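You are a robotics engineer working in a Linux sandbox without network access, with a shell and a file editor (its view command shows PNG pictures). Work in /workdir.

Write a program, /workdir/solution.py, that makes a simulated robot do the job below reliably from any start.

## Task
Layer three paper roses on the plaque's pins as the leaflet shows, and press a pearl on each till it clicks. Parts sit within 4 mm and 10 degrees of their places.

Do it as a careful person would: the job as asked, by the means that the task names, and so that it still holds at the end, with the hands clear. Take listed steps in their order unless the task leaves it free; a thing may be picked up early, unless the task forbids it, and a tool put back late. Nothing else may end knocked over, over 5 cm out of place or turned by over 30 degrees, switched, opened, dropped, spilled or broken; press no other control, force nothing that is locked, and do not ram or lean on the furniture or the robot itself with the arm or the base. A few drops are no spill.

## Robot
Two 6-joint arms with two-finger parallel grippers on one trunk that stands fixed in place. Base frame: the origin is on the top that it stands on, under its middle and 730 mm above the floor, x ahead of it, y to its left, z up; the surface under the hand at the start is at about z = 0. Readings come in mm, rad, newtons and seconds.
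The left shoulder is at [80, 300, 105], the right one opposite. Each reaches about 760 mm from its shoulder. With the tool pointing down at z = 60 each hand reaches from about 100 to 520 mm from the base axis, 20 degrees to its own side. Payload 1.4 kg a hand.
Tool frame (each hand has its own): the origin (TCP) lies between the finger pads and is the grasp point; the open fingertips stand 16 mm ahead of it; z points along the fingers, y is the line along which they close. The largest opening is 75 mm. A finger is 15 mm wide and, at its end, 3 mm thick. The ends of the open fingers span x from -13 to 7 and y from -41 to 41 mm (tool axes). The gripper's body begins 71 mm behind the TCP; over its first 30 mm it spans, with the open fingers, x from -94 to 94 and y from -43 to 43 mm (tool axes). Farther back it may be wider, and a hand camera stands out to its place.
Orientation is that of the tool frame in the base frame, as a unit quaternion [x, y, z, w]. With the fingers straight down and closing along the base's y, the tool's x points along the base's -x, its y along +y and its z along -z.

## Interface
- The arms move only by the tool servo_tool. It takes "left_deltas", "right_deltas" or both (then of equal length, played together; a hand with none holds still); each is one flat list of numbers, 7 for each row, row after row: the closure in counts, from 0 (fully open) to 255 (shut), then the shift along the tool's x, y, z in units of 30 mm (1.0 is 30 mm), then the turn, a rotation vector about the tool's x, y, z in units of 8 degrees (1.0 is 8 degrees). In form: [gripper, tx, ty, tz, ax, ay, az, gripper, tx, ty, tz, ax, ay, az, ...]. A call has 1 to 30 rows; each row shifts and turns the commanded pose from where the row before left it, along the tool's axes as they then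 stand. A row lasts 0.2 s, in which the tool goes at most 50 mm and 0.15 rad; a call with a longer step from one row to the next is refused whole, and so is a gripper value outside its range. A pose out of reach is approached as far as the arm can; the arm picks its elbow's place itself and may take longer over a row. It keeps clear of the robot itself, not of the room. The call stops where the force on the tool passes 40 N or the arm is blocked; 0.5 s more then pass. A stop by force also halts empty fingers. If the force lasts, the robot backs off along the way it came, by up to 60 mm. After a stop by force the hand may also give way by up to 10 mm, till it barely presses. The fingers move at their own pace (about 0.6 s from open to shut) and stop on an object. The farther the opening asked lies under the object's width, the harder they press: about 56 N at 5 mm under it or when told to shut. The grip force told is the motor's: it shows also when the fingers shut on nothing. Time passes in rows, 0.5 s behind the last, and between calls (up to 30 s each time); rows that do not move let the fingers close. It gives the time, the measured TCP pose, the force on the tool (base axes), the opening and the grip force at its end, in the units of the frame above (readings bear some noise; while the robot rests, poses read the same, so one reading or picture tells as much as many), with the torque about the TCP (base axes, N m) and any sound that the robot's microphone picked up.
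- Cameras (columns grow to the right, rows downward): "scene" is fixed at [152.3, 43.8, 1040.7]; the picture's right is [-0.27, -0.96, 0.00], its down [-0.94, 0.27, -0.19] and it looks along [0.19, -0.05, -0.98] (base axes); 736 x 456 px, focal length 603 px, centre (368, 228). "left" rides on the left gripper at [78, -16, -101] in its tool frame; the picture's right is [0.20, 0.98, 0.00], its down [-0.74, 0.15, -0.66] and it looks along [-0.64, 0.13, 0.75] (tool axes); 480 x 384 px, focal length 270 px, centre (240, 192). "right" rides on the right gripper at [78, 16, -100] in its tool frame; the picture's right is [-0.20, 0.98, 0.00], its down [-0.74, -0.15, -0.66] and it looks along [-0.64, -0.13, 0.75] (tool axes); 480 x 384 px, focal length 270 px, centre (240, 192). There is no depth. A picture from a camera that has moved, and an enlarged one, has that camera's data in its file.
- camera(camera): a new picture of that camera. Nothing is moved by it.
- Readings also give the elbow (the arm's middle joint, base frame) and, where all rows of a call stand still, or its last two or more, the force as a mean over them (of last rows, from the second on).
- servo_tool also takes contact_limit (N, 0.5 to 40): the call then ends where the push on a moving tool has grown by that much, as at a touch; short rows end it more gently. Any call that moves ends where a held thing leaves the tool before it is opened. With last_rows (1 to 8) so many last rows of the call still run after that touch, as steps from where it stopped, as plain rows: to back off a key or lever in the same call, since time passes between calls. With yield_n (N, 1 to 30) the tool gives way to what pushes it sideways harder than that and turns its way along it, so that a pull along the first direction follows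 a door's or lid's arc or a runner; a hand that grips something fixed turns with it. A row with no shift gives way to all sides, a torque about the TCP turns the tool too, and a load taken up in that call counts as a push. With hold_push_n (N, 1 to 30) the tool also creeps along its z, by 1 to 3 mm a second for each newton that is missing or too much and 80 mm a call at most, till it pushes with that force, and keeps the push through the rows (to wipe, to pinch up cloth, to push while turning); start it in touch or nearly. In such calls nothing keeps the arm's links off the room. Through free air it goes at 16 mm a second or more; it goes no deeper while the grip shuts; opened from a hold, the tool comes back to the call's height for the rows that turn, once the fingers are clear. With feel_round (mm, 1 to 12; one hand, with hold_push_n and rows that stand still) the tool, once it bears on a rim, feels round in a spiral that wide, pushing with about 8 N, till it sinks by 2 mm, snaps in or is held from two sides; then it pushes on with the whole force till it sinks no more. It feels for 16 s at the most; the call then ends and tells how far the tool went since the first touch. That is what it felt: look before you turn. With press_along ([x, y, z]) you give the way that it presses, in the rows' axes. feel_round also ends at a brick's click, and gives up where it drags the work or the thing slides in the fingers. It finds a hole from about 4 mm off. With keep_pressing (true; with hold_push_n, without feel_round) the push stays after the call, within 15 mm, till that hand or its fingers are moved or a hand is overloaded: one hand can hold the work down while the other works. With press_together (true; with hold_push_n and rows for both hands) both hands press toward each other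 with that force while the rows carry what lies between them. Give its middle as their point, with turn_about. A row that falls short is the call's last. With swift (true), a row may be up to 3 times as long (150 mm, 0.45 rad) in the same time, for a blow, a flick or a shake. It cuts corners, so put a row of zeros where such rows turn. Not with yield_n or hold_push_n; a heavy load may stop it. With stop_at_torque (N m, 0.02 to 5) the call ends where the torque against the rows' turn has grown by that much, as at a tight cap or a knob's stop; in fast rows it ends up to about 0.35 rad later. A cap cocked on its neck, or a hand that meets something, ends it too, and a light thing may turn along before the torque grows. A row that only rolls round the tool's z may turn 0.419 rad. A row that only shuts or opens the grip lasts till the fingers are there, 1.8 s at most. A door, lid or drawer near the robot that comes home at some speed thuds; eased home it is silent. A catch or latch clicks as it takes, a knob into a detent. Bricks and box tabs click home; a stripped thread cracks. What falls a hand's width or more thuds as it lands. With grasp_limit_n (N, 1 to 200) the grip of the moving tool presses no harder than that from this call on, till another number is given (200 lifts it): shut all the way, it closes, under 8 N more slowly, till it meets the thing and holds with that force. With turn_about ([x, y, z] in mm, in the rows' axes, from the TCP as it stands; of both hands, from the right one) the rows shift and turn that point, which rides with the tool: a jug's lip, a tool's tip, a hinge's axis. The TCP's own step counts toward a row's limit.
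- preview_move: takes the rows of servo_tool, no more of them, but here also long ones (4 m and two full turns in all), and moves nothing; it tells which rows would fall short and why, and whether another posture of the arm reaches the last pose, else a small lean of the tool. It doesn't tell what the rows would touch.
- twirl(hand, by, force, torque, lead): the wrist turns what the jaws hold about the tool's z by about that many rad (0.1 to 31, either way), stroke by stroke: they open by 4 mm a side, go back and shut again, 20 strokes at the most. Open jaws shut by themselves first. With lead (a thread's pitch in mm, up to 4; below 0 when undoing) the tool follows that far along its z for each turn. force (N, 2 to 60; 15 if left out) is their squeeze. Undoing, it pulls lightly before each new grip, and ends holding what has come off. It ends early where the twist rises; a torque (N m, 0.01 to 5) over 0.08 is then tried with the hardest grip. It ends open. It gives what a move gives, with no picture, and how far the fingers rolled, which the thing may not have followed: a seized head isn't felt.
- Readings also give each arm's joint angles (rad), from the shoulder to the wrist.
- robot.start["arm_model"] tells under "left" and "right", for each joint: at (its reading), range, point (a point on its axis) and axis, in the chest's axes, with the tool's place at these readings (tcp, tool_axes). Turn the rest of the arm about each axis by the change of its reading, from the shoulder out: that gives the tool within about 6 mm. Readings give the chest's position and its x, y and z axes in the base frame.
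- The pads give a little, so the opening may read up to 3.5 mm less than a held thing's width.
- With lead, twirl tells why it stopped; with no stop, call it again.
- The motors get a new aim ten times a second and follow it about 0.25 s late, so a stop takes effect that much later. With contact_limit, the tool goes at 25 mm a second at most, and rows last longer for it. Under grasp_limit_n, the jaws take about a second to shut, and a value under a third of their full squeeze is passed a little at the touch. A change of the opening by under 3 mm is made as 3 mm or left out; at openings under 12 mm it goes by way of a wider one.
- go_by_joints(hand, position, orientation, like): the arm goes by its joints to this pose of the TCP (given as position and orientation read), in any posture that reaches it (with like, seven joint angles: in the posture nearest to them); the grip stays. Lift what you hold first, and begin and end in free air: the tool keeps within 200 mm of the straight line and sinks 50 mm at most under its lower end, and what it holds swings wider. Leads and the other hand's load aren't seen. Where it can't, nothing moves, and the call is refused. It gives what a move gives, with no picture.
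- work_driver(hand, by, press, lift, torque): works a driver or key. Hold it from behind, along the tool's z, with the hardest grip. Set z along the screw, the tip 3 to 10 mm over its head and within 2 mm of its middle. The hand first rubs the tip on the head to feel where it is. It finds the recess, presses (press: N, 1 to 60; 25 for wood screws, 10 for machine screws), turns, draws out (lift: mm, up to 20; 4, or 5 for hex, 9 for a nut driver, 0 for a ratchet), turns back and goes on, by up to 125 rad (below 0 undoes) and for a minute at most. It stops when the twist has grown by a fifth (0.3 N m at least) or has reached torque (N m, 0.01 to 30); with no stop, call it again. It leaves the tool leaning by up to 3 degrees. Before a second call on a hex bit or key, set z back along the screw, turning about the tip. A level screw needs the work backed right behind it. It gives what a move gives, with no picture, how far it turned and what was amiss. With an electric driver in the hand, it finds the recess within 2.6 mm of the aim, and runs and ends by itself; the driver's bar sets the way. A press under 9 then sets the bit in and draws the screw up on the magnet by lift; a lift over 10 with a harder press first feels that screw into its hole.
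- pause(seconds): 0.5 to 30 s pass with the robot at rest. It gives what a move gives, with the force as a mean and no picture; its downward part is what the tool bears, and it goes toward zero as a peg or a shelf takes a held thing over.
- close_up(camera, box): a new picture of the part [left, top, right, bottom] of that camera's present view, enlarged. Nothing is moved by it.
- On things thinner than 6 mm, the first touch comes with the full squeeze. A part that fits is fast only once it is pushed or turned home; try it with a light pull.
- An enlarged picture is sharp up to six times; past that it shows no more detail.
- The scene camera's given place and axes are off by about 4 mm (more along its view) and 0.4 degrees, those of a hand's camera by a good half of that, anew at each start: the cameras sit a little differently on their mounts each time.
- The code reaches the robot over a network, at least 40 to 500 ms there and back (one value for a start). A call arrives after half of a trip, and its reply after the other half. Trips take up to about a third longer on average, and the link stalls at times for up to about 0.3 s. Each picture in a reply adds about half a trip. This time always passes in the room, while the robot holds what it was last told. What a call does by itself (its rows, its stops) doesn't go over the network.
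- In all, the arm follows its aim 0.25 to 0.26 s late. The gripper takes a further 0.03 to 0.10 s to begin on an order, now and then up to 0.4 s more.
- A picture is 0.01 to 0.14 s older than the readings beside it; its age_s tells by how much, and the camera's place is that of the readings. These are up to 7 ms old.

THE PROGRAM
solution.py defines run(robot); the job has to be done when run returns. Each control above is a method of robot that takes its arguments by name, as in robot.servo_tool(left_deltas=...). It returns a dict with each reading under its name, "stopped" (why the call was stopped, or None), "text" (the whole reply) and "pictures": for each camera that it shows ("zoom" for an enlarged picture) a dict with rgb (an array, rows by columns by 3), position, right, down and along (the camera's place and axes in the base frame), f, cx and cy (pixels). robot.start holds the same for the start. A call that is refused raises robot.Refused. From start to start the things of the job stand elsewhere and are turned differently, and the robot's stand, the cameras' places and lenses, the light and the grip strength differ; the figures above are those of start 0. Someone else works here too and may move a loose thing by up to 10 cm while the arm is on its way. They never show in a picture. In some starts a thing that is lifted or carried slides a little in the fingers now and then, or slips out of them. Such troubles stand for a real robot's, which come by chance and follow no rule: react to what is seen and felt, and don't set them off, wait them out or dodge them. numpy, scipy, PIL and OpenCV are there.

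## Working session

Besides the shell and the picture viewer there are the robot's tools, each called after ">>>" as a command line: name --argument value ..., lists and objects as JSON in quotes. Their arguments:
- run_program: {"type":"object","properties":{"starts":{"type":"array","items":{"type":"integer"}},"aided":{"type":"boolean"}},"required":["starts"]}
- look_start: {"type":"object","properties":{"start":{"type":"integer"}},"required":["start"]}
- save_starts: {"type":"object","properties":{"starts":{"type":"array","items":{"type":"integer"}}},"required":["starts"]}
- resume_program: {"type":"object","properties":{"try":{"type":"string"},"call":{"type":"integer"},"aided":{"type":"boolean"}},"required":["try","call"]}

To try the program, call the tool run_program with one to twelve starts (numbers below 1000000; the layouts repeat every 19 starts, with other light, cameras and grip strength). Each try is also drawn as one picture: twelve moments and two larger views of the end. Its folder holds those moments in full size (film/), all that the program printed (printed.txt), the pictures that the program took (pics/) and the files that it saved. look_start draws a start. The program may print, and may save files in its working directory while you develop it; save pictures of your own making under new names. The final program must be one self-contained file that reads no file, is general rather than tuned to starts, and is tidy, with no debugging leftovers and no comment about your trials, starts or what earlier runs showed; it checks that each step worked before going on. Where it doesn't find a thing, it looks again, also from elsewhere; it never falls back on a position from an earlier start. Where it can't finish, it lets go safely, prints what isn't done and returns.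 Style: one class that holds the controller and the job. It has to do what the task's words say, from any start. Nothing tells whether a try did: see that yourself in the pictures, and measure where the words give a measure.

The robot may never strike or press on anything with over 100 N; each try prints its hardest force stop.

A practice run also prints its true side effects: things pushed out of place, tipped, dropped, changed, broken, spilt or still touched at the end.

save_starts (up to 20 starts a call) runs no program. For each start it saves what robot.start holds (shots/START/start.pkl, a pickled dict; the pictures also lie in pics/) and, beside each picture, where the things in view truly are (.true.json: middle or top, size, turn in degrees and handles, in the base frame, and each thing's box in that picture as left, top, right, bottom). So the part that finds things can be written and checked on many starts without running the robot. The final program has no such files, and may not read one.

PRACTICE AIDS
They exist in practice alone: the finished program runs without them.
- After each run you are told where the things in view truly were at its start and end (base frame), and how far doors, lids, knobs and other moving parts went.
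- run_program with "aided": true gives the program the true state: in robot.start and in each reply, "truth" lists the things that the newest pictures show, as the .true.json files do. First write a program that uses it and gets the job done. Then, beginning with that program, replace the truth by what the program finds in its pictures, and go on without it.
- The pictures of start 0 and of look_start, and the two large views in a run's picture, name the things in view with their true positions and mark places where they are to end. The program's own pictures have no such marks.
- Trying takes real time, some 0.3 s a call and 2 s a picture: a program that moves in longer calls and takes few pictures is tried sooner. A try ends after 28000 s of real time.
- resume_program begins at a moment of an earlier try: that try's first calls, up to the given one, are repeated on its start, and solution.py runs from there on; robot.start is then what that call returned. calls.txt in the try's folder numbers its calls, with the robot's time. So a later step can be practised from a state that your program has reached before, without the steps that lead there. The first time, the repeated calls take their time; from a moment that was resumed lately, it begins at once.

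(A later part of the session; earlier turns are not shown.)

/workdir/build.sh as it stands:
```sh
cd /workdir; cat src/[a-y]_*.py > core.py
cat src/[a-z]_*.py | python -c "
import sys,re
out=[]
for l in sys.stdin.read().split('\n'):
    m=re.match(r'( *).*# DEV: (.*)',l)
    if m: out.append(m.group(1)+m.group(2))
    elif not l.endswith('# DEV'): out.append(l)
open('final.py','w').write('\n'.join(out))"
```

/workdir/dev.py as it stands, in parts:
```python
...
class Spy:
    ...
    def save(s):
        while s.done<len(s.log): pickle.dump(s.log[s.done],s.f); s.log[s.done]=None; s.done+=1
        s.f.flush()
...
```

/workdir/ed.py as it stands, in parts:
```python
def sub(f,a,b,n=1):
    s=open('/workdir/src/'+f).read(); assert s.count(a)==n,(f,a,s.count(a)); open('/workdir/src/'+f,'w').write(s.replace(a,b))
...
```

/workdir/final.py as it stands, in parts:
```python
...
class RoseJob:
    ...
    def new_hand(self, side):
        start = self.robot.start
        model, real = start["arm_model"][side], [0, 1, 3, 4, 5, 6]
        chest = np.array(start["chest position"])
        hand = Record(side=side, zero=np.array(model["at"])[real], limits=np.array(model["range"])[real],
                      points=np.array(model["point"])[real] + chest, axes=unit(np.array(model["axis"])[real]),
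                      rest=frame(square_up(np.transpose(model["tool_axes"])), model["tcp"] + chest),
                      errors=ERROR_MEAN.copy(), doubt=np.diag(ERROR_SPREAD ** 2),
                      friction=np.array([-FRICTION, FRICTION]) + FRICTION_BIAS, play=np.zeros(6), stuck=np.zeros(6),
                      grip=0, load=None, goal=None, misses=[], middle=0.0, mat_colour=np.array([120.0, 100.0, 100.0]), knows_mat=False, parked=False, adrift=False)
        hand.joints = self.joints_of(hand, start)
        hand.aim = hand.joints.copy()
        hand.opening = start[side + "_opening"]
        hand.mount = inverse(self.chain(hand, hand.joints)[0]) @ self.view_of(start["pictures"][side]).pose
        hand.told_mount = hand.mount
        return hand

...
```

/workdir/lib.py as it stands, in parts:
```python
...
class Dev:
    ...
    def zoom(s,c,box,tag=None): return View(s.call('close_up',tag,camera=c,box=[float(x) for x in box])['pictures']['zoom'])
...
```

```bash
cd /workdir; sed -n 1330,1660p final.py
```

```text
    def inspect(self, hand, part):
        """Look closely at a part; False if it is gone or doesn't lie as was thought."""
        view = self.look(hand)
        self.observe(hand, view, part)
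        centre, axis = part.centre, part.axis
        close = self.enlarge(hand, view, centre, WIDTHS[part.kind] / 2 + 16)
        self.read_close(close, part)
        part.sightings = [close] if part.kind == "pearl" else part.sightings[-2:] + [close]
        self.fit_part(part)
        if len(part.sightings) > 1 and min(self.judge(part, each)[1] for each in part.sightings) < 0.85:
            part.sightings = [close]
            self.fit_part(part)
        if not self.is_borne_out(part, close):
            self.forget(part)
            self.observe(hand, view)
            return False
        sure = abs(part.axis[2]) == 1 or part.kind == "pearl" or len(part.sightings) > 1
        return sure and np.linalg.norm(part.centre - centre) < 6 and part.axis @ axis > 0.975

    def approach(self, plan):
        """Lower the open fingers round a part; False if a close look shows that it lies otherwise."""
        hand, part, before = plan.hand, plan.part, plan.part.centre
        self.travel(hand, lifted(plan.pose, 32))
        self.set_grip(hand, WIDTHS[part.kind] + SPARE_OPENING)
        if not self.inspect(hand, part):
            return False
        plan.pose = nudged(plan.pose, np.r_[part.centre - before, 0, 0, 0])
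        self.go(hand, lifted(plan.pose, 1.5), 10)
        self.settle(hand, (0, 0, TIP), carry(plan.pose, (0, 0, TIP)), 1.3, 1.2)
        return True

    def grip(self, plan):
        hand, kind = plan.hand, plan.part.kind
        self.forget(plan.part)
        self.set_grip(hand, 0, 8, grasp_limit_n=SQUEEZE[kind])
        narrowest = 2 * PROFILES[kind][0][0] if self.lies_on_face(plan.part) else WIDTHS[kind]
        if not narrowest - 4 < hand.opening < WIDTHS[kind] + (7 if kind == "pearl" else 2):
            self.let_go(hand, WIDTHS[kind] + SPARE_OPENING)
            raise RuntimeError("the fingers have missed it")
        plan.pose, plan.width, hand.load = self.tool(hand), hand.opening, plan

    def mark(self, plan, base):
        """Where a look shows the base of an upright part, near base and on its level."""
        close = self.enlarge(plan.hand, self.look(plan.hand), base + HUB * UP, 15)
        pixel, clarity = self.find_mark(close, plan.part.kind, base, UP)
        if clarity < 1.3:
            raise RuntimeError("its middle can't be made out")
        return on_level(close, pixel, base[2])

    def centre_on(self, plan, base, wanted):
        """By eye, shift the open fingers till an upright part's base lies at a point of the tool. Gives the base."""
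        base = self.mark(plan, base)
        for _ in range(3):
            point = carry(inverse(self.tool(plan.hand)), base)
            is_off = abs(point - wanted) > (1.8, 0.4, 1.8)
            if not is_off.any():
                break
            self.settle(plan.hand, np.where(is_off, wanted, point), base, 0.3, 2.0)
            base = self.mark(plan, base)
        return base

    def grip_upright(self, plan):
        """Grip a part so evenly that it doesn't tip, and find its base and its axis in the tool's frame."""
        hand, part = plan.hand, plan.part
        before = part.centre - MIDDLE * UP
        wanted = carry(inverse(plan.pose), before)
        wanted[1] = hand.middle
        for tolerance in (1.0, 1.2, 1.5, 2.0):
            before = self.centre_on(plan, before, wanted)
            self.grip(plan)
            after, tool = self.mark(plan, before), self.tool(hand)
            sight = self.camera(hand)[0][:3, 3] - after
            across = unit(tool[:3, 1] * (1, 1, 0))
            rise, push = np.linalg.solve(np.c_[-sight / sight[2], across][:2], (after - before)[:2])
            rise = np.clip(rise, 0, 0.3 + 0.8 * abs(push)) * (part.kind != "pearl")
            axis = unit(UP - across * np.sign(push) * rise / TIPPING_LEVER)
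            plan.base = carry(inverse(tool), after + rise * sight / sight[2] + HUB * (UP - axis))
            plan.axis, wanted[1] = axis @ tool[:3, :3], carry(inverse(tool), before)[1] + 0.55 * push
            if rise < tolerance and abs(plan.base[1]) < 3.5:
                hand.middle += 0.5 * (plan.base[1] - hand.middle)
                return
            hand.load = None
            self.set_grip(hand, WIDTHS[part.kind] + 8, 8)
        raise RuntimeError("it doesn't sit straight in the fingers")

    def let_go(self, hand, opening):
        """Open the fingers and lift them clear."""
        hand.load = None
        self.set_grip(hand, opening, 2)
        self.pass_through(hand, [self.above(hand, hand.joints, 32)], 15)

    def put_down(self, plan):
        """Set the held part down on a free spot, and see how it lies there."""
        hand, part = plan.hand, plan.part
        held = inverse(plan.pose) @ frame(standing(part.axis), part.centre)
        pose = self.plan_put(plan, plan.lean if plan.end is None else plan.end)[1]
        if pose is None:
            raise RuntimeError("there is no room to set it down")
        self.travel(hand, lifted(pose, 20))
        self.look(hand)
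        self.go(hand, lifted(pose, 1.5), 10)
        self.settle(hand, (0, 0, TIP), carry(pose, (0, 0, TIP)), 4.0, 1.0)
        self.spots_tried.append((self.tool(hand) @ held)[:3, 3])
        self.last_seen[part.kind, part.colour] = self.spots_tried[-1]
        self.let_go(hand, WIDTHS[part.kind] + SPARE_OPENING)
        self.set_grip(hand, FULL_OPENING)
        self.observe(hand, self.look(hand))

    # ---------------------------------------------------------------- building the roses

    def slide(self, plan, view):
        """How far the held part has slid in the fingers."""
        close = self.enlarge(plan.hand, view, carry(self.tool(plan.hand), plan.base) + HUB * UP, 15)
        tool = self.tool(plan.hand)
        base = carry(tool, plan.base)
        pixel = self.find_mark(close, plan.part.kind, base, tool[:3, :3] @ plan.axis)[0]
        return np.linalg.norm(pixel - project(close, base)) / close.scale

    def look_at_plaque(self, hand):
        view = self.look(hand)
        self.sees_plaque = self.track_plaque(view)
        if not self.sees_plaque:
            raise RuntimeError("the plaque isn't where it was")
        return view

    def line_up(self, hand, point, index, offset, gap, tolerance):
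        """By eye, bring a point of the tool a gap above an offset from a pin's tip, on the arc that the shoulder lowers it along."""
        for count in range(14):
            self.look_at_plaque(hand)
            place = carry(self.tool(hand), point)
            miss, arc = self.pin(index) + offset - place, self.levers(hand, place)[:, 1]
            aside = np.linalg.norm(miss - arc / arc[2] * miss[2])
            if aside < tolerance * (1 + count / 12) and abs(miss[2] + gap) < 2.5:
                return
            self.shift(hand, place, miss + arc / arc[2] * gap, 2.2)
        if aside > 2.0:
            raise RuntimeError("the hand doesn't come over the pin")

    def thread(self, plan):
        """Slide the held part onto its pin."""
        hand, index, is_pearl = plan.hand, plan.index, plan.part.kind == "pearl"
        wanted, enough = 5.0, 4.0 if is_pearl else 3.3
        rotation = attitude(self.bearing(hand, self.pin(index)), plan.lean)
        rotation = standing(rotation @ plan.axis).T @ rotation

        def depth():
            return PIN_TOP - carry(self.tool(hand), plan.base)[2]

        def aside():
            return np.hypot(*(carry(self.tool(hand), plan.base) - self.pin(index))[:2])

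        for outward in (0.0, 1.0):
            self.travel(hand, pose_with(rotation, self.pin(index) + 8 * UP, plan.base))
            if self.slide(plan, self.look_at_plaque(hand)) > 0.7:
                raise RuntimeError("it has slid in the fingers")
            offset = np.r_[outward * unit(self.pin(index)[:2] - self.foot(hand)), -2.5]
            self.settle(hand, plan.base, self.pin(index) + offset + 7.5 * UP, 1.5, 2.5, 2)
            self.line_up(hand, plan.base, index, offset, 7.0, 0.45)
            self.sink(hand, plan.base, PIN_TOP - wanted)
            if is_pearl and depth() < wanted:
                self.bear_down(hand, 22, lambda: depth() > wanted)
            if self.has_clicked or (self.slide(plan, self.look_at_plaque(hand)) < 1.2 and depth() > enough and aside() < 2.0):
                return
        raise RuntimeError("it doesn't go on its pin")

    def is_on_pin(self, kind, index):
        """Whether a look at a pin shows a pearl on it, or its topmost hub as high as the next layer's should be."""
        pin = self.pin(index)
        hand = min(self.hands.values(), key=lambda hand: np.linalg.norm(self.tool(hand)[:3, 3] - pin))
        self.travel(hand, self.over_pin(hand, index, 0, (0, 0, TIP), 36))
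        view = self.look_at_plaque(hand)
        pin, hub = self.pin(index), PLAQUE_TOP + self.heights[index] * PITCH + HUB
        close = self.enlarge(hand, view, np.r_[pin[:2], hub], 22)
        close.slopes = slopes(close, 1.3)
        if kind == "pearl":
            centres = pin + np.mgrid[-1:1.1:0.25, -1:1.1:0.25, -2:4.1:0.5].reshape(3, -1).T
            return self.pearl_edges(close, centres, UP + 0 * centres).max() > 0.7
        ring = project(close, np.r_[pin[:2], hub] + circle(10))
        if kind == "leaf" and sample(self.colours(close)[0]["green"].astype(np.float32), ring).mean() < 0.4:
            return False
        toward = unit((close.pose[:3, 3] - pin) * (1, 1, 0))
        spokes = circle(1)[circle(1) @ toward > 0.2]
        rises, plays = np.mgrid[PLAQUE_TOP - PIN_TOP:0:0.25, -0.9:0.91:0.15].reshape(2, -1, 1, 1)
        arcs = pin + rises * UP + plays * np.cross(UP, toward) + HOLE * spokes
        score = np.sqrt(edge_strength(close.slopes, *outline(close, arcs, np.cross(UP, spokes)))).mean(1)
        return abs(PIN_TOP + rises[score.argmax()].item() - hub) < 0.45 * PITCH and score.max() > 1.8 * np.median(score)

    def press(self, index):
        """Press the pearl on a pin with the shut fingertips till it clicks."""
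        hand, tips, top = self.nearest_hand(self.pin(index)), np.array([1.5, 0, TIP]), PEARL - 6.5

        def is_through():
            miss = carry(self.tool(hand), tips) - self.pin(index)
            return self.has_clicked or miss[2] < top - 6.5 or np.hypot(*miss[:2]) > 4.5

        self.set_grip(hand, 0, 4)
        for most in (38, 46, 54):
            self.travel(hand, self.over_pin(hand, index, 0, tips, top + 7))
            self.line_up(hand, tips, index, top * UP, 4.0, 0.8)
            self.settle(hand, tips, self.pin(index) + (top - 0.5) * UP, 1.5, 1.0, 2)
            self.bear_down(hand, most, is_through)
            if self.has_clicked:
                return
        raise RuntimeError("the pearl doesn't click")

    # ---------------------------------------------------------------- the job

    def locate_plaque(self, views=()):
        """Find the plaque in these views, and else look the mat over for it."""
        views = list(views)
        for offset in ((-50, 0), (-50, 160), (-50, -160), (-130, 80), (-130, -80), (70, 80), (70, -80), (-50, 0)):
            guess = self.find_plaque(views)
            if guess is not None:
                self.plaque = guess
                views.append(self.look_at(guess[:2])[1])
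                self.sees_plaque = self.track_plaque(views[-1])
                if self.sees_plaque:
                    return
            views.append(self.look_at(self.mat + offset, 150)[1])
        raise RuntimeError("the plaque is not in view")

    def free(self, hand):
        """Get a hand under control and empty after a step that failed."""
        plan = hand.load
        if plan:
            self.last_seen[plan.part.kind, plan.part.colour] = self.tool(hand)[:3, 3]
            self.note(self.robot.pause(seconds=0.8))
            if self.has_clicked or hand.opening < plan.width - 5:
                hand.load = None
                self.set_grip(hand, plan.width + 8, 4)
        if hand.adrift:
            self.regain(hand)
        if hand.load:
            self.put_down(plan)

    def recover(self):
        for hand in self.hands.values():
            self.free(hand)
        if not self.sees_plaque:
            self.locate_plaque()

    def choose(self, kind, index, search):
        """The handiest part for a step of a rose, searched for if none is known; None if none is found."""
        colour = dict(leaf="green", pearl="white").get(kind, ROSES[index])
        server = self.nearest_hand(self.pin(index))

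        def candidates():
            return [part for part in self.parts if (part.kind, part.colour) == (kind, colour)]

        def effort(part):
            misses = sum(np.linalg.norm(miss[:2, 3] - part.centre[:2]) < 20 for hand in self.hands.values() for miss in hand.misses)
            return self.distance(server, part.centre) - 150 * (part.axis[2] == 1) + 200 * misses

        self.search(candidates, self.last_seen.get((kind, colour), self.pin(index)), *search, colour)
        return min(candidates(), key=effort, default=None)

    def bring(self, plan):
        """Carry out a plan: leave the part on its pin, or set it down upright for the next plan."""
        if not self.approach(plan):
            return
        if plan.end is None:
            self.grip_upright(plan)
            self.last_seen[plan.part.kind, plan.part.colour], self.may_be_on_pin = self.pin(plan.index), True
            self.thread(plan)
            self.let_go(plan.hand, WIDTHS[plan.part.kind] + 8)
        else:
            self.grip(plan)
            self.put_down(plan)

    def add(self, kind, index):
        """Put a part on a pin, and press it home if it is a pearl; where a try fails, try in other ways."""
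        self.has_clicked = self.may_be_on_pin = False
        trouble, searches, self.spots_tried = "it can't be taken", list(SEARCHES), []
        for attempt in range(24):
            try:
                self.recover()
                if self.has_clicked or (self.may_be_on_pin and self.is_on_pin(kind, index)):
                    if kind == "pearl" and not self.has_clicked:
                        self.press(index)
                    self.heights[index] += 1
                    return
                if not searches:
                    break
                part = self.choose(kind, index, searches[0])
                self.may_be_on_pin = part is None
                if part is None:
                    trouble, searches = "it is nowhere to be seen", searches[1:]
                else:
                    self.bring(self.plan(part, index, attempt))
            except (RuntimeError, self.robot.Refused) as error:
                trouble = error
                for hand in self.hands.values():
                    if not hand.parked:
                        hand.misses, hand.adrift = hand.misses + [hand.goal], True
        raise LookupError(trouble)

    def build(self):
        """Go through the leaflet's steps; a rose for which one fails gets no further parts."""
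        self.locate_plaque([view for hand in self.hands.values() for view in self.calibrate(hand)])
        self.search(lambda: len(self.parts) >= len(STEPS) * len(ROSES), self.mat + (0, MAT_HALF[1]), *SEARCHES[0])
        for step, kind in enumerate(STEPS):
            for index, colour in enumerate(ROSES):
                try:
                    if self.heights[index] == step:
                        self.add(kind, index)
                except LookupError as error:
                    print(f"Giving up the {NAMES[kind]} of the {colour} rose: {error}.")

    def withdraw(self, hand):
        """Set down what a hand still holds, and take it clear of the work."""
        try:
            self.free(hand)
            self.park(hand)
        except (RuntimeError, self.robot.Refused) as error:
            print(f"The {hand.side} hand lets go where it is: {error}.")
            self.robot.servo_tool(**{hand.side + "_deltas": [0] * 7 * 4})

    def run(self):
        try:
            self.build()
        except (RuntimeError, self.robot.Refused) as error:
            print(f"Giving up: {error}.")
        for hand in sorted(self.hands.values(), key=lambda hand: hand.parked):
            self.withdraw(hand)
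        for colour, count in zip(ROSES, self.heights):
            missing = ", ".join(NAMES[kind] for kind in STEPS[count:])
            print(f"Not done on the {colour} rose: {missing}." if missing else f"The {colour} rose is done.")


def run(robot):
    RoseJob(robot).run()
```

```bash
cd /workdir; python - <<'E'
from ed import sub
sub('src/b_arm.py','hand.middle','hand.middle') if False else None
s=open('src/b_arm.py').read()
a="grip=0, load=None, goal=None, misses=[], middle=0.0, mat_colour=np.array([120.0, 100.0, 100.0]), knows_mat=False, parked=False, adrift=False)"
b="grip=0, load=None, goal=None, misses=[], middle=0.0, mat_colour=np.array([120.0, 100.0, 100.0]),\n                      knows_mat=False, parked=False, adrift=False)"
assert a in s
open('src/b_arm.py','w').write(s.replace(a,b))
E
sh build.sh; awk 'length>135' final.py | wc -l; python -m pyflakes final.py 2>&1 | head; ls start0/pics runs/029 | head -40; ls shots | head -30
```

```text
4
python3.13: No module named pyflakes
start0/pics:
000_left.json
000_left.png
000_right.json
000_right.png
000_scene.json
000_scene.png
0
1
10
11
12
13
14
15
16
17
18
2
3
4
5
6
7
8
9ls: cannot access 'runs/029': No such file or directory
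```

View /workdir/start0/pics/000_scene.png

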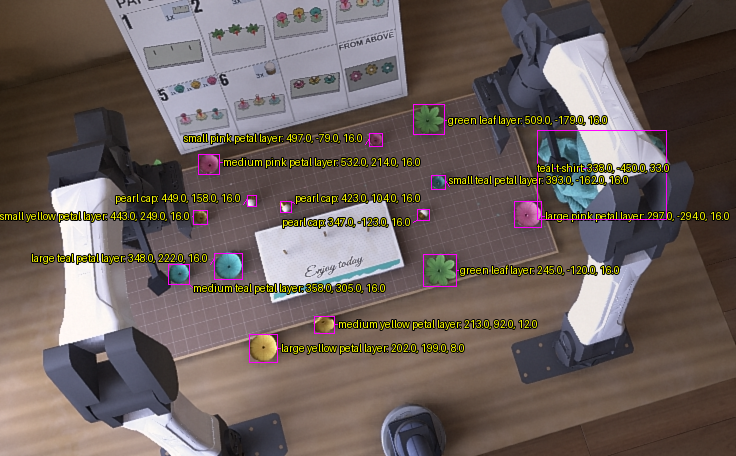

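```bash
cd /workdir; ls runs | head -50; ls runs/*029* | head; ls tmp | head -80; cat rep.sh; cat shots/0/pics/*scene*.true.json | head -c 2500
```

```text
002_start3
003_start2
004_start0
005_start0
005_start5
006_start0
006_start5
007_start0
007_start5
008_start0
008_start5
009_start14
009_start5
010_start14
011_start14
012_start0
012_start10
012_start11
012_start12
012_start13
012_start17
012_start18
012_start2
012_start6
012_start8
013_start0
013_start10
013_start11
013_start18
014_start0
014_start11
014_start18
015_start0
015_start18
016_start18
017_start0
017_start3
017_start5
017_start8
018_start1
018_start10
018_start11
018_start2
018_start4
018_start5
018_start6
018_start7
018_start9
018_start900
018_start901
runs/029_start109:
calls.txt
film
film.png
log.stream
out.txt
pics
printed.txt
solution.py

P14.pkl
V.pkl
V12.pkl
V12b.pkl
V2.pkl
Z14.pkl
a.png
b.png
cases.pkl
core027.py
core_old.py
down.pkl
fing.pkl
fing2.pkl
h.png
holds.pkl
layers.pkl
map.pkl
o.txt
o1
o1.txt
o2
o2.txt
old
pe.npy
sc0.png
sc1.png
sc2.png
sc3.png
sc4.png
src018
src019
src021
src022
src025
src027
t57.txt
t75.pkl
t92.txt
thr.pkl
wb.pkl
for d in runs/$1_start*; do echo "== $d $(tail -1 $d/out.txt | cut -c1-60)"; grep -h 'TROUBLE\|!!\|END\|seated False' $d/out.txt | grep -v "heard: snap" | sed 's/RuntimeError//; s/np.float64//; s/; the commanded pose.*//' | cut -c1-${2:-150} | head -${3:-8}; done
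{"time_s": 0.0, "things": [{"name": "green leaf layer", "centre": [537.0, 308.0, 16.0], "size": [58.0, 58.0, 14.0], "yaw": 82.0, "tilt": 0, "foot_top_z": [9.0, 23.0]}, {"name": "green leaf layer", "centre": [245.0, -120.0, 16.0], "size": [58.0, 58.0, 14.0], "yaw": -76.0, "tilt": 0, "foot_top_z": [9.0, 23.0], "box": [423, 254, 456, 286]}, {"name": "green leaf layer", "centre": [509.0, -179.0, 16.0], "size": [58.0, 58.0, 14.0], "yaw": 47.0, "tilt": 0, "foot_top_z": [9.0, 23.0], "box": [413, 104, 444, 134]}, {"name": "large pink petal layer", "centre": [297.0, -294.0, 16.0], "size": [47.0, 47.0, 14.0], "yaw": -161.0, "tilt": 0, "foot_top_z": [9.0, 23.0], "box": [514, 201, 541, 227]}, {"name": "large yellow petal layer", "centre": [202.0, 199.0, 8.0], "size": [47.0, 47.0, 14.0], "yaw": -14.0, "tilt": 5, "foot_top_z": [-2.0, 17.0], "box": [249, 334, 277, 362]}, {"name": "large teal petal layer", "centre": [348.0, 222.0, 16.0], "size": [47.0, 47.0, 14.0], "yaw": -129.0, "tilt": 0, "foot_top_z": [9.0, 23.0], "box": [214, 253, 242, 279]}, {"name": "medium pink petal layer", "centre": [532.0, 214.0, 16.0], "size": [36.0, 36.0, 14.0], "yaw": -20.0, "tilt": 0, "foot_top_z": [9.0, 23.0], "box": [198, 154, 219, 174]}, {"name": "medium yellow petal layer", "centre": [213.0, 92.0, 12.0], "size": [36.0, 36.0, 14.0], "yaw": -54.0, "tilt": 51, "foot_top_z": [-12.0, 36.0], "box": [314, 316, 334, 333]}, {"name": "medium teal petal layer", "centre": [358.0, 305.0, 16.0], "size": [36.0, 36.0, 14.0], "yaw": 12.0, "tilt": 0, "foot_top_z": [9.0, 23.0], "box": [168, 264, 189, 284]}, {"name": "small pink petal layer", "centre": [497.0, -79.0, 16.0], "size": [25.0, 25.0, 14.0], "yaw": -170.0, "tilt": 0, "foot_top_z": [9.0, 23.0], "box": [369, 133, 382, 146]}, {"name": "small yellow petal layer", "centre":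 [443.0, 249.0, 16.0], "size": [25.0, 25.0, 14.0], "yaw": 72.0, "tilt": 0, "foot_top_z": [9.0, 23.0], "box": [193, 210, 207, 224]}, {"name": "small teal petal layer", "centre": [393.0, -162.0, 16.0], "size": [25.0, 25.0, 14.0], "yaw": 145.0, "tilt": 0, "foot_top_z": [9.0, 23.0], "box": [431, 175, 445, 189]}, {"name": "pearl cap", "centre": [449.0, 158.0, 16.0], "size": [14.0, 14.0, 18.0], "yaw": -16.0, "tilt": 89, "foot_top_z": [9.0, 23.0], "box": [247, 195, 256, 206]}, {"name": "pearl cap", "centre": [347.0, -123.0, 16.0], "size": [14.0, 14.0, 18.0], "yaw": 122.0, "tilt": 89, "foot_top_z": [9.0, 23.0], "box": [417, 209, 429, 220]}, {"name": "pearl cap", "centre": [423.0, 104.0, 16.0
```

```bash
cd /workdir; ls runs/002_start3/pics runs/003_start2/pics pics 2>/dev/null | head -60; ls runs | wc -l; ls -d runs/00[01]* 2>/dev/null; find / -name "*zoom*.png" -path "*001*" 2>/dev/null | head
```

```text
pics:

runs/002_start3/pics:
000_left.json
000_left.png
000_right.json
000_right.png
000_scene.json
000_scene.png

runs/003_start2/pics:
000_left.json
000_left.png
000_right.json
000_right.png
000_scene.json
000_scene.png
001_zoom.json
001_zoom.png
002_zoom.json
002_zoom.png
003_zoom.json
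003_zoom.png
004_zoom.json
004_zoom.png
005_zoom.json
005_zoom.png
006_zoom.json
006_zoom.png
007_zoom.json
007_zoom.png
008_zoom.json
008_zoom.png
009_zoom.json
009_zoom.png
120
/workdir/runs/026_start6/pics/1001_zoom.png
/workdir/runs/027_start105/pics/1001_zoom.png
/workdir/runs/026_start13/pics/1001_zoom.png
/workdir/runs/029_start120/pics/1001_zoom.png
/workdir/runs/003_start2/pics/001_zoom.png
/workdir/runs/026_start910/pics/1001_zoom.png
/workdir/runs/027_start106/pics/1001_zoom.png
/workdir/runs/017_start8/pics/1001_zoom.png
```

```bash
cd /workdir; python - <<'E'
from PIL import Image
import glob
fs=sorted(glob.glob('runs/003_start2/pics/*zoom.png'))
ims=[Image.open(f).convert('RGB') for f in fs]
print([i.size for i in ims])
w,h=520,340
M=Image.new('RGB',(w*3,h*3))
for k,i in enumerate(ims[:9]): M.paste(i.resize((w,h)),((k%3)*w,(k//3)*h))
M.save('tmp/a.png')
E
```

```text
[(736, 456), (736, 456), (736, 456), (736, 456), (736, 456), (736, 456), (480, 384), (480, 384), (480, 384)]
```

View /workdir/tmp/a.png

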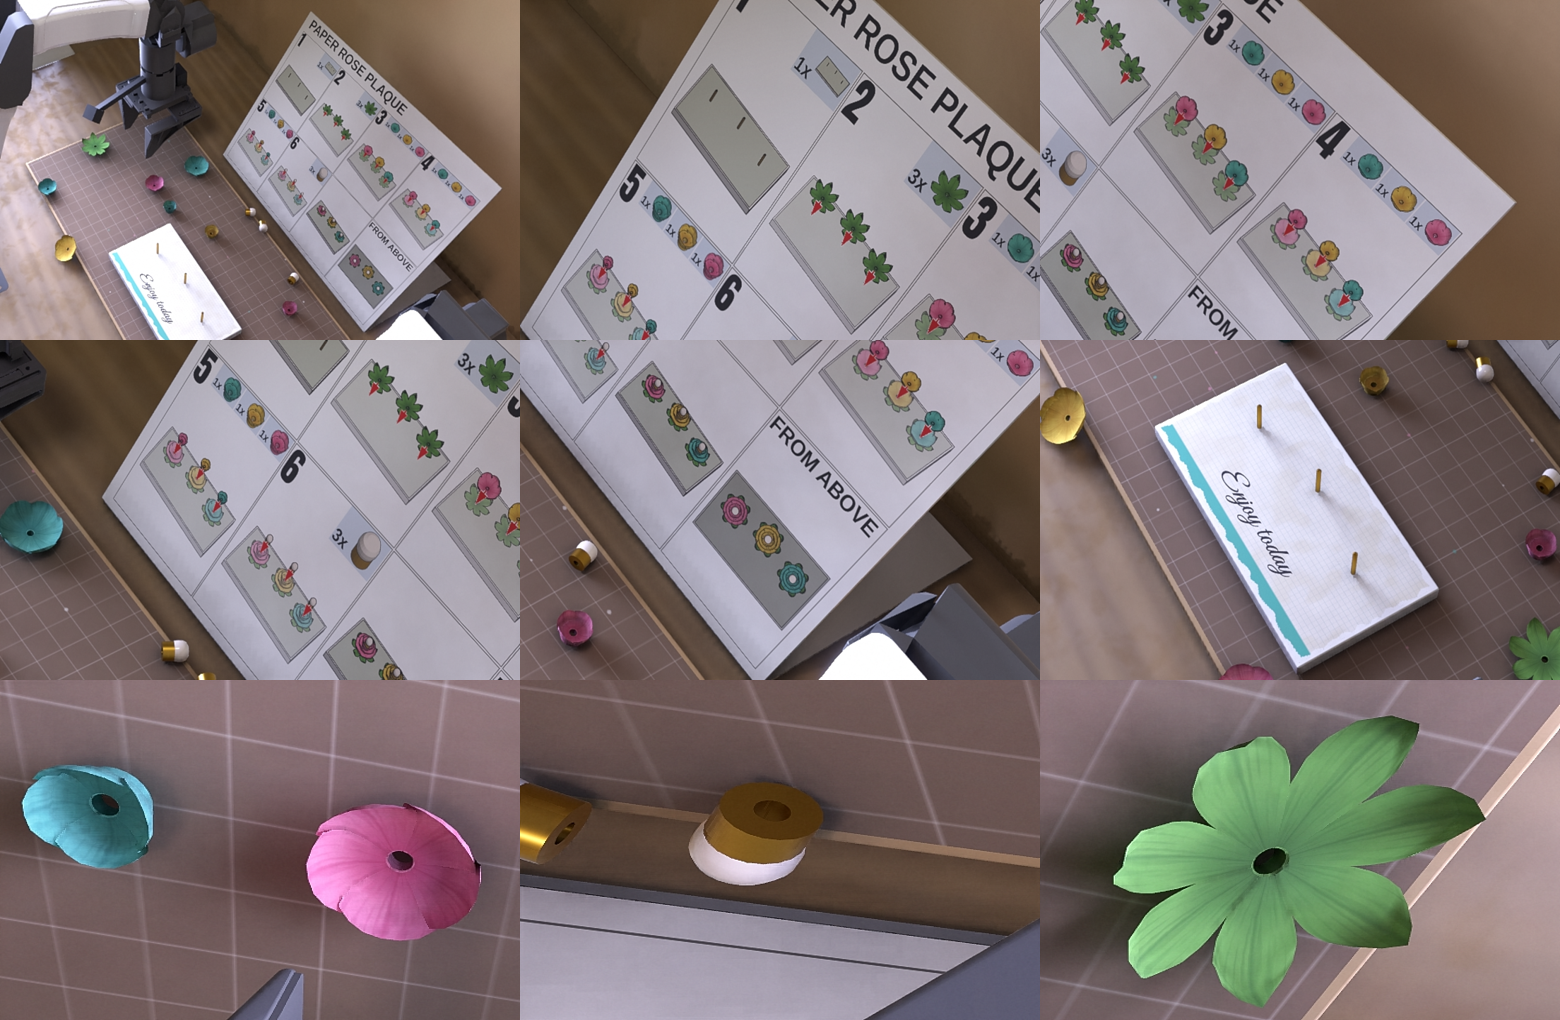

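```bash
cd /workdir; python - <<'E'
from PIL import Image
im=Image.open('runs/003_start2/pics/005_zoom.png').convert('RGB')
im.crop((230,160,460,400)).resize((1150,1200),Image.LANCZOS).save('tmp/a.png')
E
cat probe.py | head -30; tail -c 1500 runs/029_start120/out.txt
```

```text
import sys,os; sys.path.insert(0,'/workdir')
from dev import *
class P(Dev):
    def add(J,kind,index):
        S=J.robot; H=J.hands['left']
        spots=np.mgrid[-100:41:10,-300:341:10].reshape(2,-1).T+J.mat; spots=spots[(J.distance(H,spots)>280)&(J.distance(H,spots)<400)]
        best=None
        for sp in spots:
            b=J.bearing(H,sp); pts=np.array([[*(sp+d*np.array([np.cos(b),np.sin(b)])),9] for d in (-20,0,30,60,90,120)])
            g=J.gaps(pts,None).min()
            if best is None or g>best[0]: best=g,sp,b
        g,sp,b=best; S.p('spot',best)
        for op in (50,20):
          for lean in (0,-10,-20,-26,-30,-34,-38,-42,20,40):
            try:
                J.recover(); pose=pose_with(attitude(b,rad(lean)),np.r_[sp,26])
                J.travel(H,pose); J.set_grip(H,op); J.look(H)
                for rep in range(2):
                    J.sink(H,(0,0,TIP),0); J.look(H); T=J.tool(H)
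                    S.p('PROBE',op,lean,'true lean',np.degrees(np.arctan2(-T[2,0],-T[2,2])),'roll',np.degrees(np.arcsin(T[2,1])),'tipz',carry(T,(0,0,TIP))[2]-9,'model low',carry(T,J.gripper_points(op))[:,2].min()-9)
                J.go(H,lifted(pose,5))
            except RuntimeError as e: J.trouble(e)
        raise KeyboardInterrupt
def run(robot):
    S=Spy(robot); S.budget=1500; J=P(S)
    try: J.run()
    except BaseException as e: S.p('END',traceback.format_exc())
    S.save()
 -26 r 308) lean 12 end 12 crowd 0.0 0.4s
[1137  1910]   inspect True pearl white [343.8 170.4  15.9] tilt 90 az 151 n1 q[1.  0.8 0.  0.9]
[1140  1920]   grip opening 12.6 tipz 12.4 moved [0.   0.09 0.09]
[1140  1920]   put_down
[1149  1935]    found pearl white [345.  174.4  16. ] tilt 0 az -180 n1 q[0.98 0.84 0.   0.88] 
[1149  1935]   put at [344.69 170.02  16.85]
[1149  1935] plan pearl white [345.  174.4  16. ] tilt 0 az -180 n1 q[0.98 0.84 0.   0.88] | left head 70 (bear -26 r 308) lean 4 end None crowd 0.0 0.3s
[1153  1945]   inspect True pearl white [344.9 174.2  16. ] tilt 0 az 180 n1 q[0.99 0.64 0.   0.86]
[1156  1949]   centred 2 calls; aim [ 1.62 -0.18 23.47] at [ 0.69 -0.49 24.75] moved [-0.   -0.05] clarity 3.98
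[1157  1954]   grip opening 12.6 tipz 17.78 moved [ 0.36  0.92 -0.08]
[1159  1954]   hold [ 0.45 -0.1  24.84] rise 0.0 push 0.02 clarity 3.39
[1163  1964]   check [ 0.   -0.04] base-pin [ 0.04 -1.05  7.04] axis [-0.14 -0.14] open 12.6
[1166  1967]   lined 3 calls [ 0.81 -0.68  3.55] plaque [219.61 110.42   0.18]
[1170  1973]   sunk 4 calls 0.25 r 314.59
[1172  1976]   bore 22 [-0.   -0.03  0.05] clicked False
[1174  1976]   check [ 0.02 -0.1 ] base-pin [ 0.19  0.04 -4.3 ] axis [ 0.7  -1.92] open 12.6
[1179  1982]   seated True 0.95 
[1184  1991]   lined 3 calls [ 0.03  0.13 16.08] plaque [219.6  110.45   0.17]
[1191  2002]    !! servo_tool None ['heard: snap']
[1192  2003]   bore 38 [-0.24 -0.1  -1.03] clicked True
[1195  2013] done [5, 5, 5] cpu 115.94
```

View /workdir/tmp/a.png

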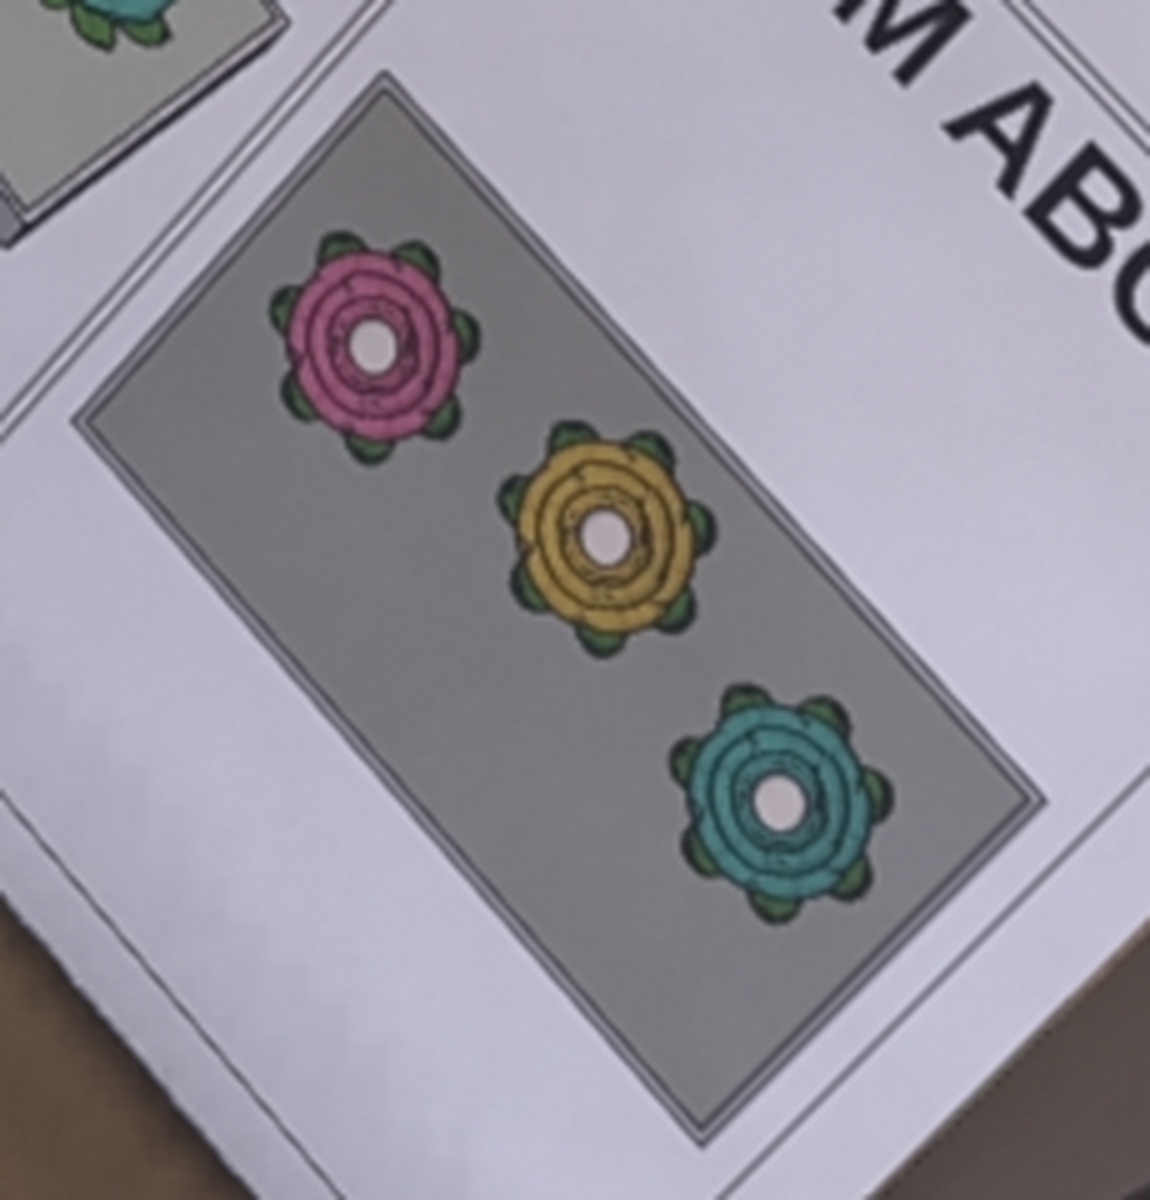

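```bash
cd /workdir; sh build.sh; cp devsol.py solution.py; cat solution.py
```

```text
import sys,os; sys.path.insert(0,'/workdir')
from dev import *
class Flipper(Dev):
    def add(J,kind,index):
        if (kind,index)==('leaf',0): flips(J.robot,J)
        if kind=='pearl': raise KeyboardInterrupt('enough')
        return super().add(kind,index)
class Domer(Dev):
    def add(J,kind,index):
        if kind!='pearl': J.heights[index]+=1; return
        if index==0:
            for n in range(12):
              try:
                J.recover(); c=[p for p in J.parts if p.kind=='pearl' and p.axis[2]>-.5]
                if not c: break
                p=min(c,key=lambda p:p.axis[2]); ax=p.axis; p.axis=-ax
                try: pl=J.plan(p,1,0)
                finally: p.axis=ax
                J.bring(pl)
              except (RuntimeError,J.robot.Refused) as e: J.trouble(e)
            J.robot.p('DOMED',[desc(p) for p in J.parts if p.kind=='pearl'])
        return super().add(kind,index)
def flips(S,J):
    for n,kind in enumerate(('small','medium','large','leaf')*2):
      try:
        J.recover(); S.tag=('flip',kind)
        c=[p for p in J.parts if p.kind==kind and p.axis[2]==1 and not hasattr(p,'done')]
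        p=min(c,key=lambda p:J.distance(J.nearest_hand(p.centre),p.centre)); H=J.nearest_hand(p.centre)
        opts=[(J.crowding(J.grasp(p,h,rad(-36))[None],p)[0]+J.strain(H,J.grasp(p,h,rad(-36))),h) for h in rad(np.arange(0,360,10))]
        pl=Record(part=p,hand=H,pose=J.grasp(p,min(opts)[1],rad(-36)),lean=rad(-36),end=0,index=1)
        if min(opts)[0]>10 or not J.approach(pl): continue
        J.grip(pl)
        spots=np.mgrid[-40:81:20,-300:301:20].reshape(2,-1).T+J.mat; spots=spots[(J.distance(H,spots)>340)&(J.distance(H,spots)<440)]
        sp=spots[J.gaps(np.c_[spots,9+0*spots[:,0]],None).argmax()]; b=J.bearing(H,sp)
        J.travel(H,pose_with(attitude(b,0),np.r_[sp,150]))
        J.pass_through(H,[J.reach_leaning(H,pose_with(attitude(b,rad(l)),np.r_[sp,z])) for l,z in((45,160),(85,165),(100,165))],30)
        H.load=None; J.set_grip(H,75,4)
        J.pass_through(H,[J.reach_leaning(H,pose_with(attitude(b,rad(l)),np.r_[sp,z])) for l,z in((85,170),(45,160),(0,120))],30)
        n0=set(map(id,J.parts)); J.observe(H,J.look(H)); new=[q for q in J.parts if id(q) not in n0]
        S.p('DROPPED',kind,'at',sp,[desc(q) for q in new])
        for q in new[:1]: q.done=1
      except (RuntimeError,S.Refused,ValueError,TypeError) as e: J.trouble(e)
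def run(robot):
    S=Spy(robot); S.budget=1500; n=int(os.getcwd().split('start')[-1])
    J=(Flipper if 900<=n<950 else Domer if 950<=n<1000 else Dev)(S)
    try: J.run()
    except BaseException as e: S.p('END',traceback.format_exc())
    S.p('done',J.heights,'cpu',time.process_time()); S.save()
```

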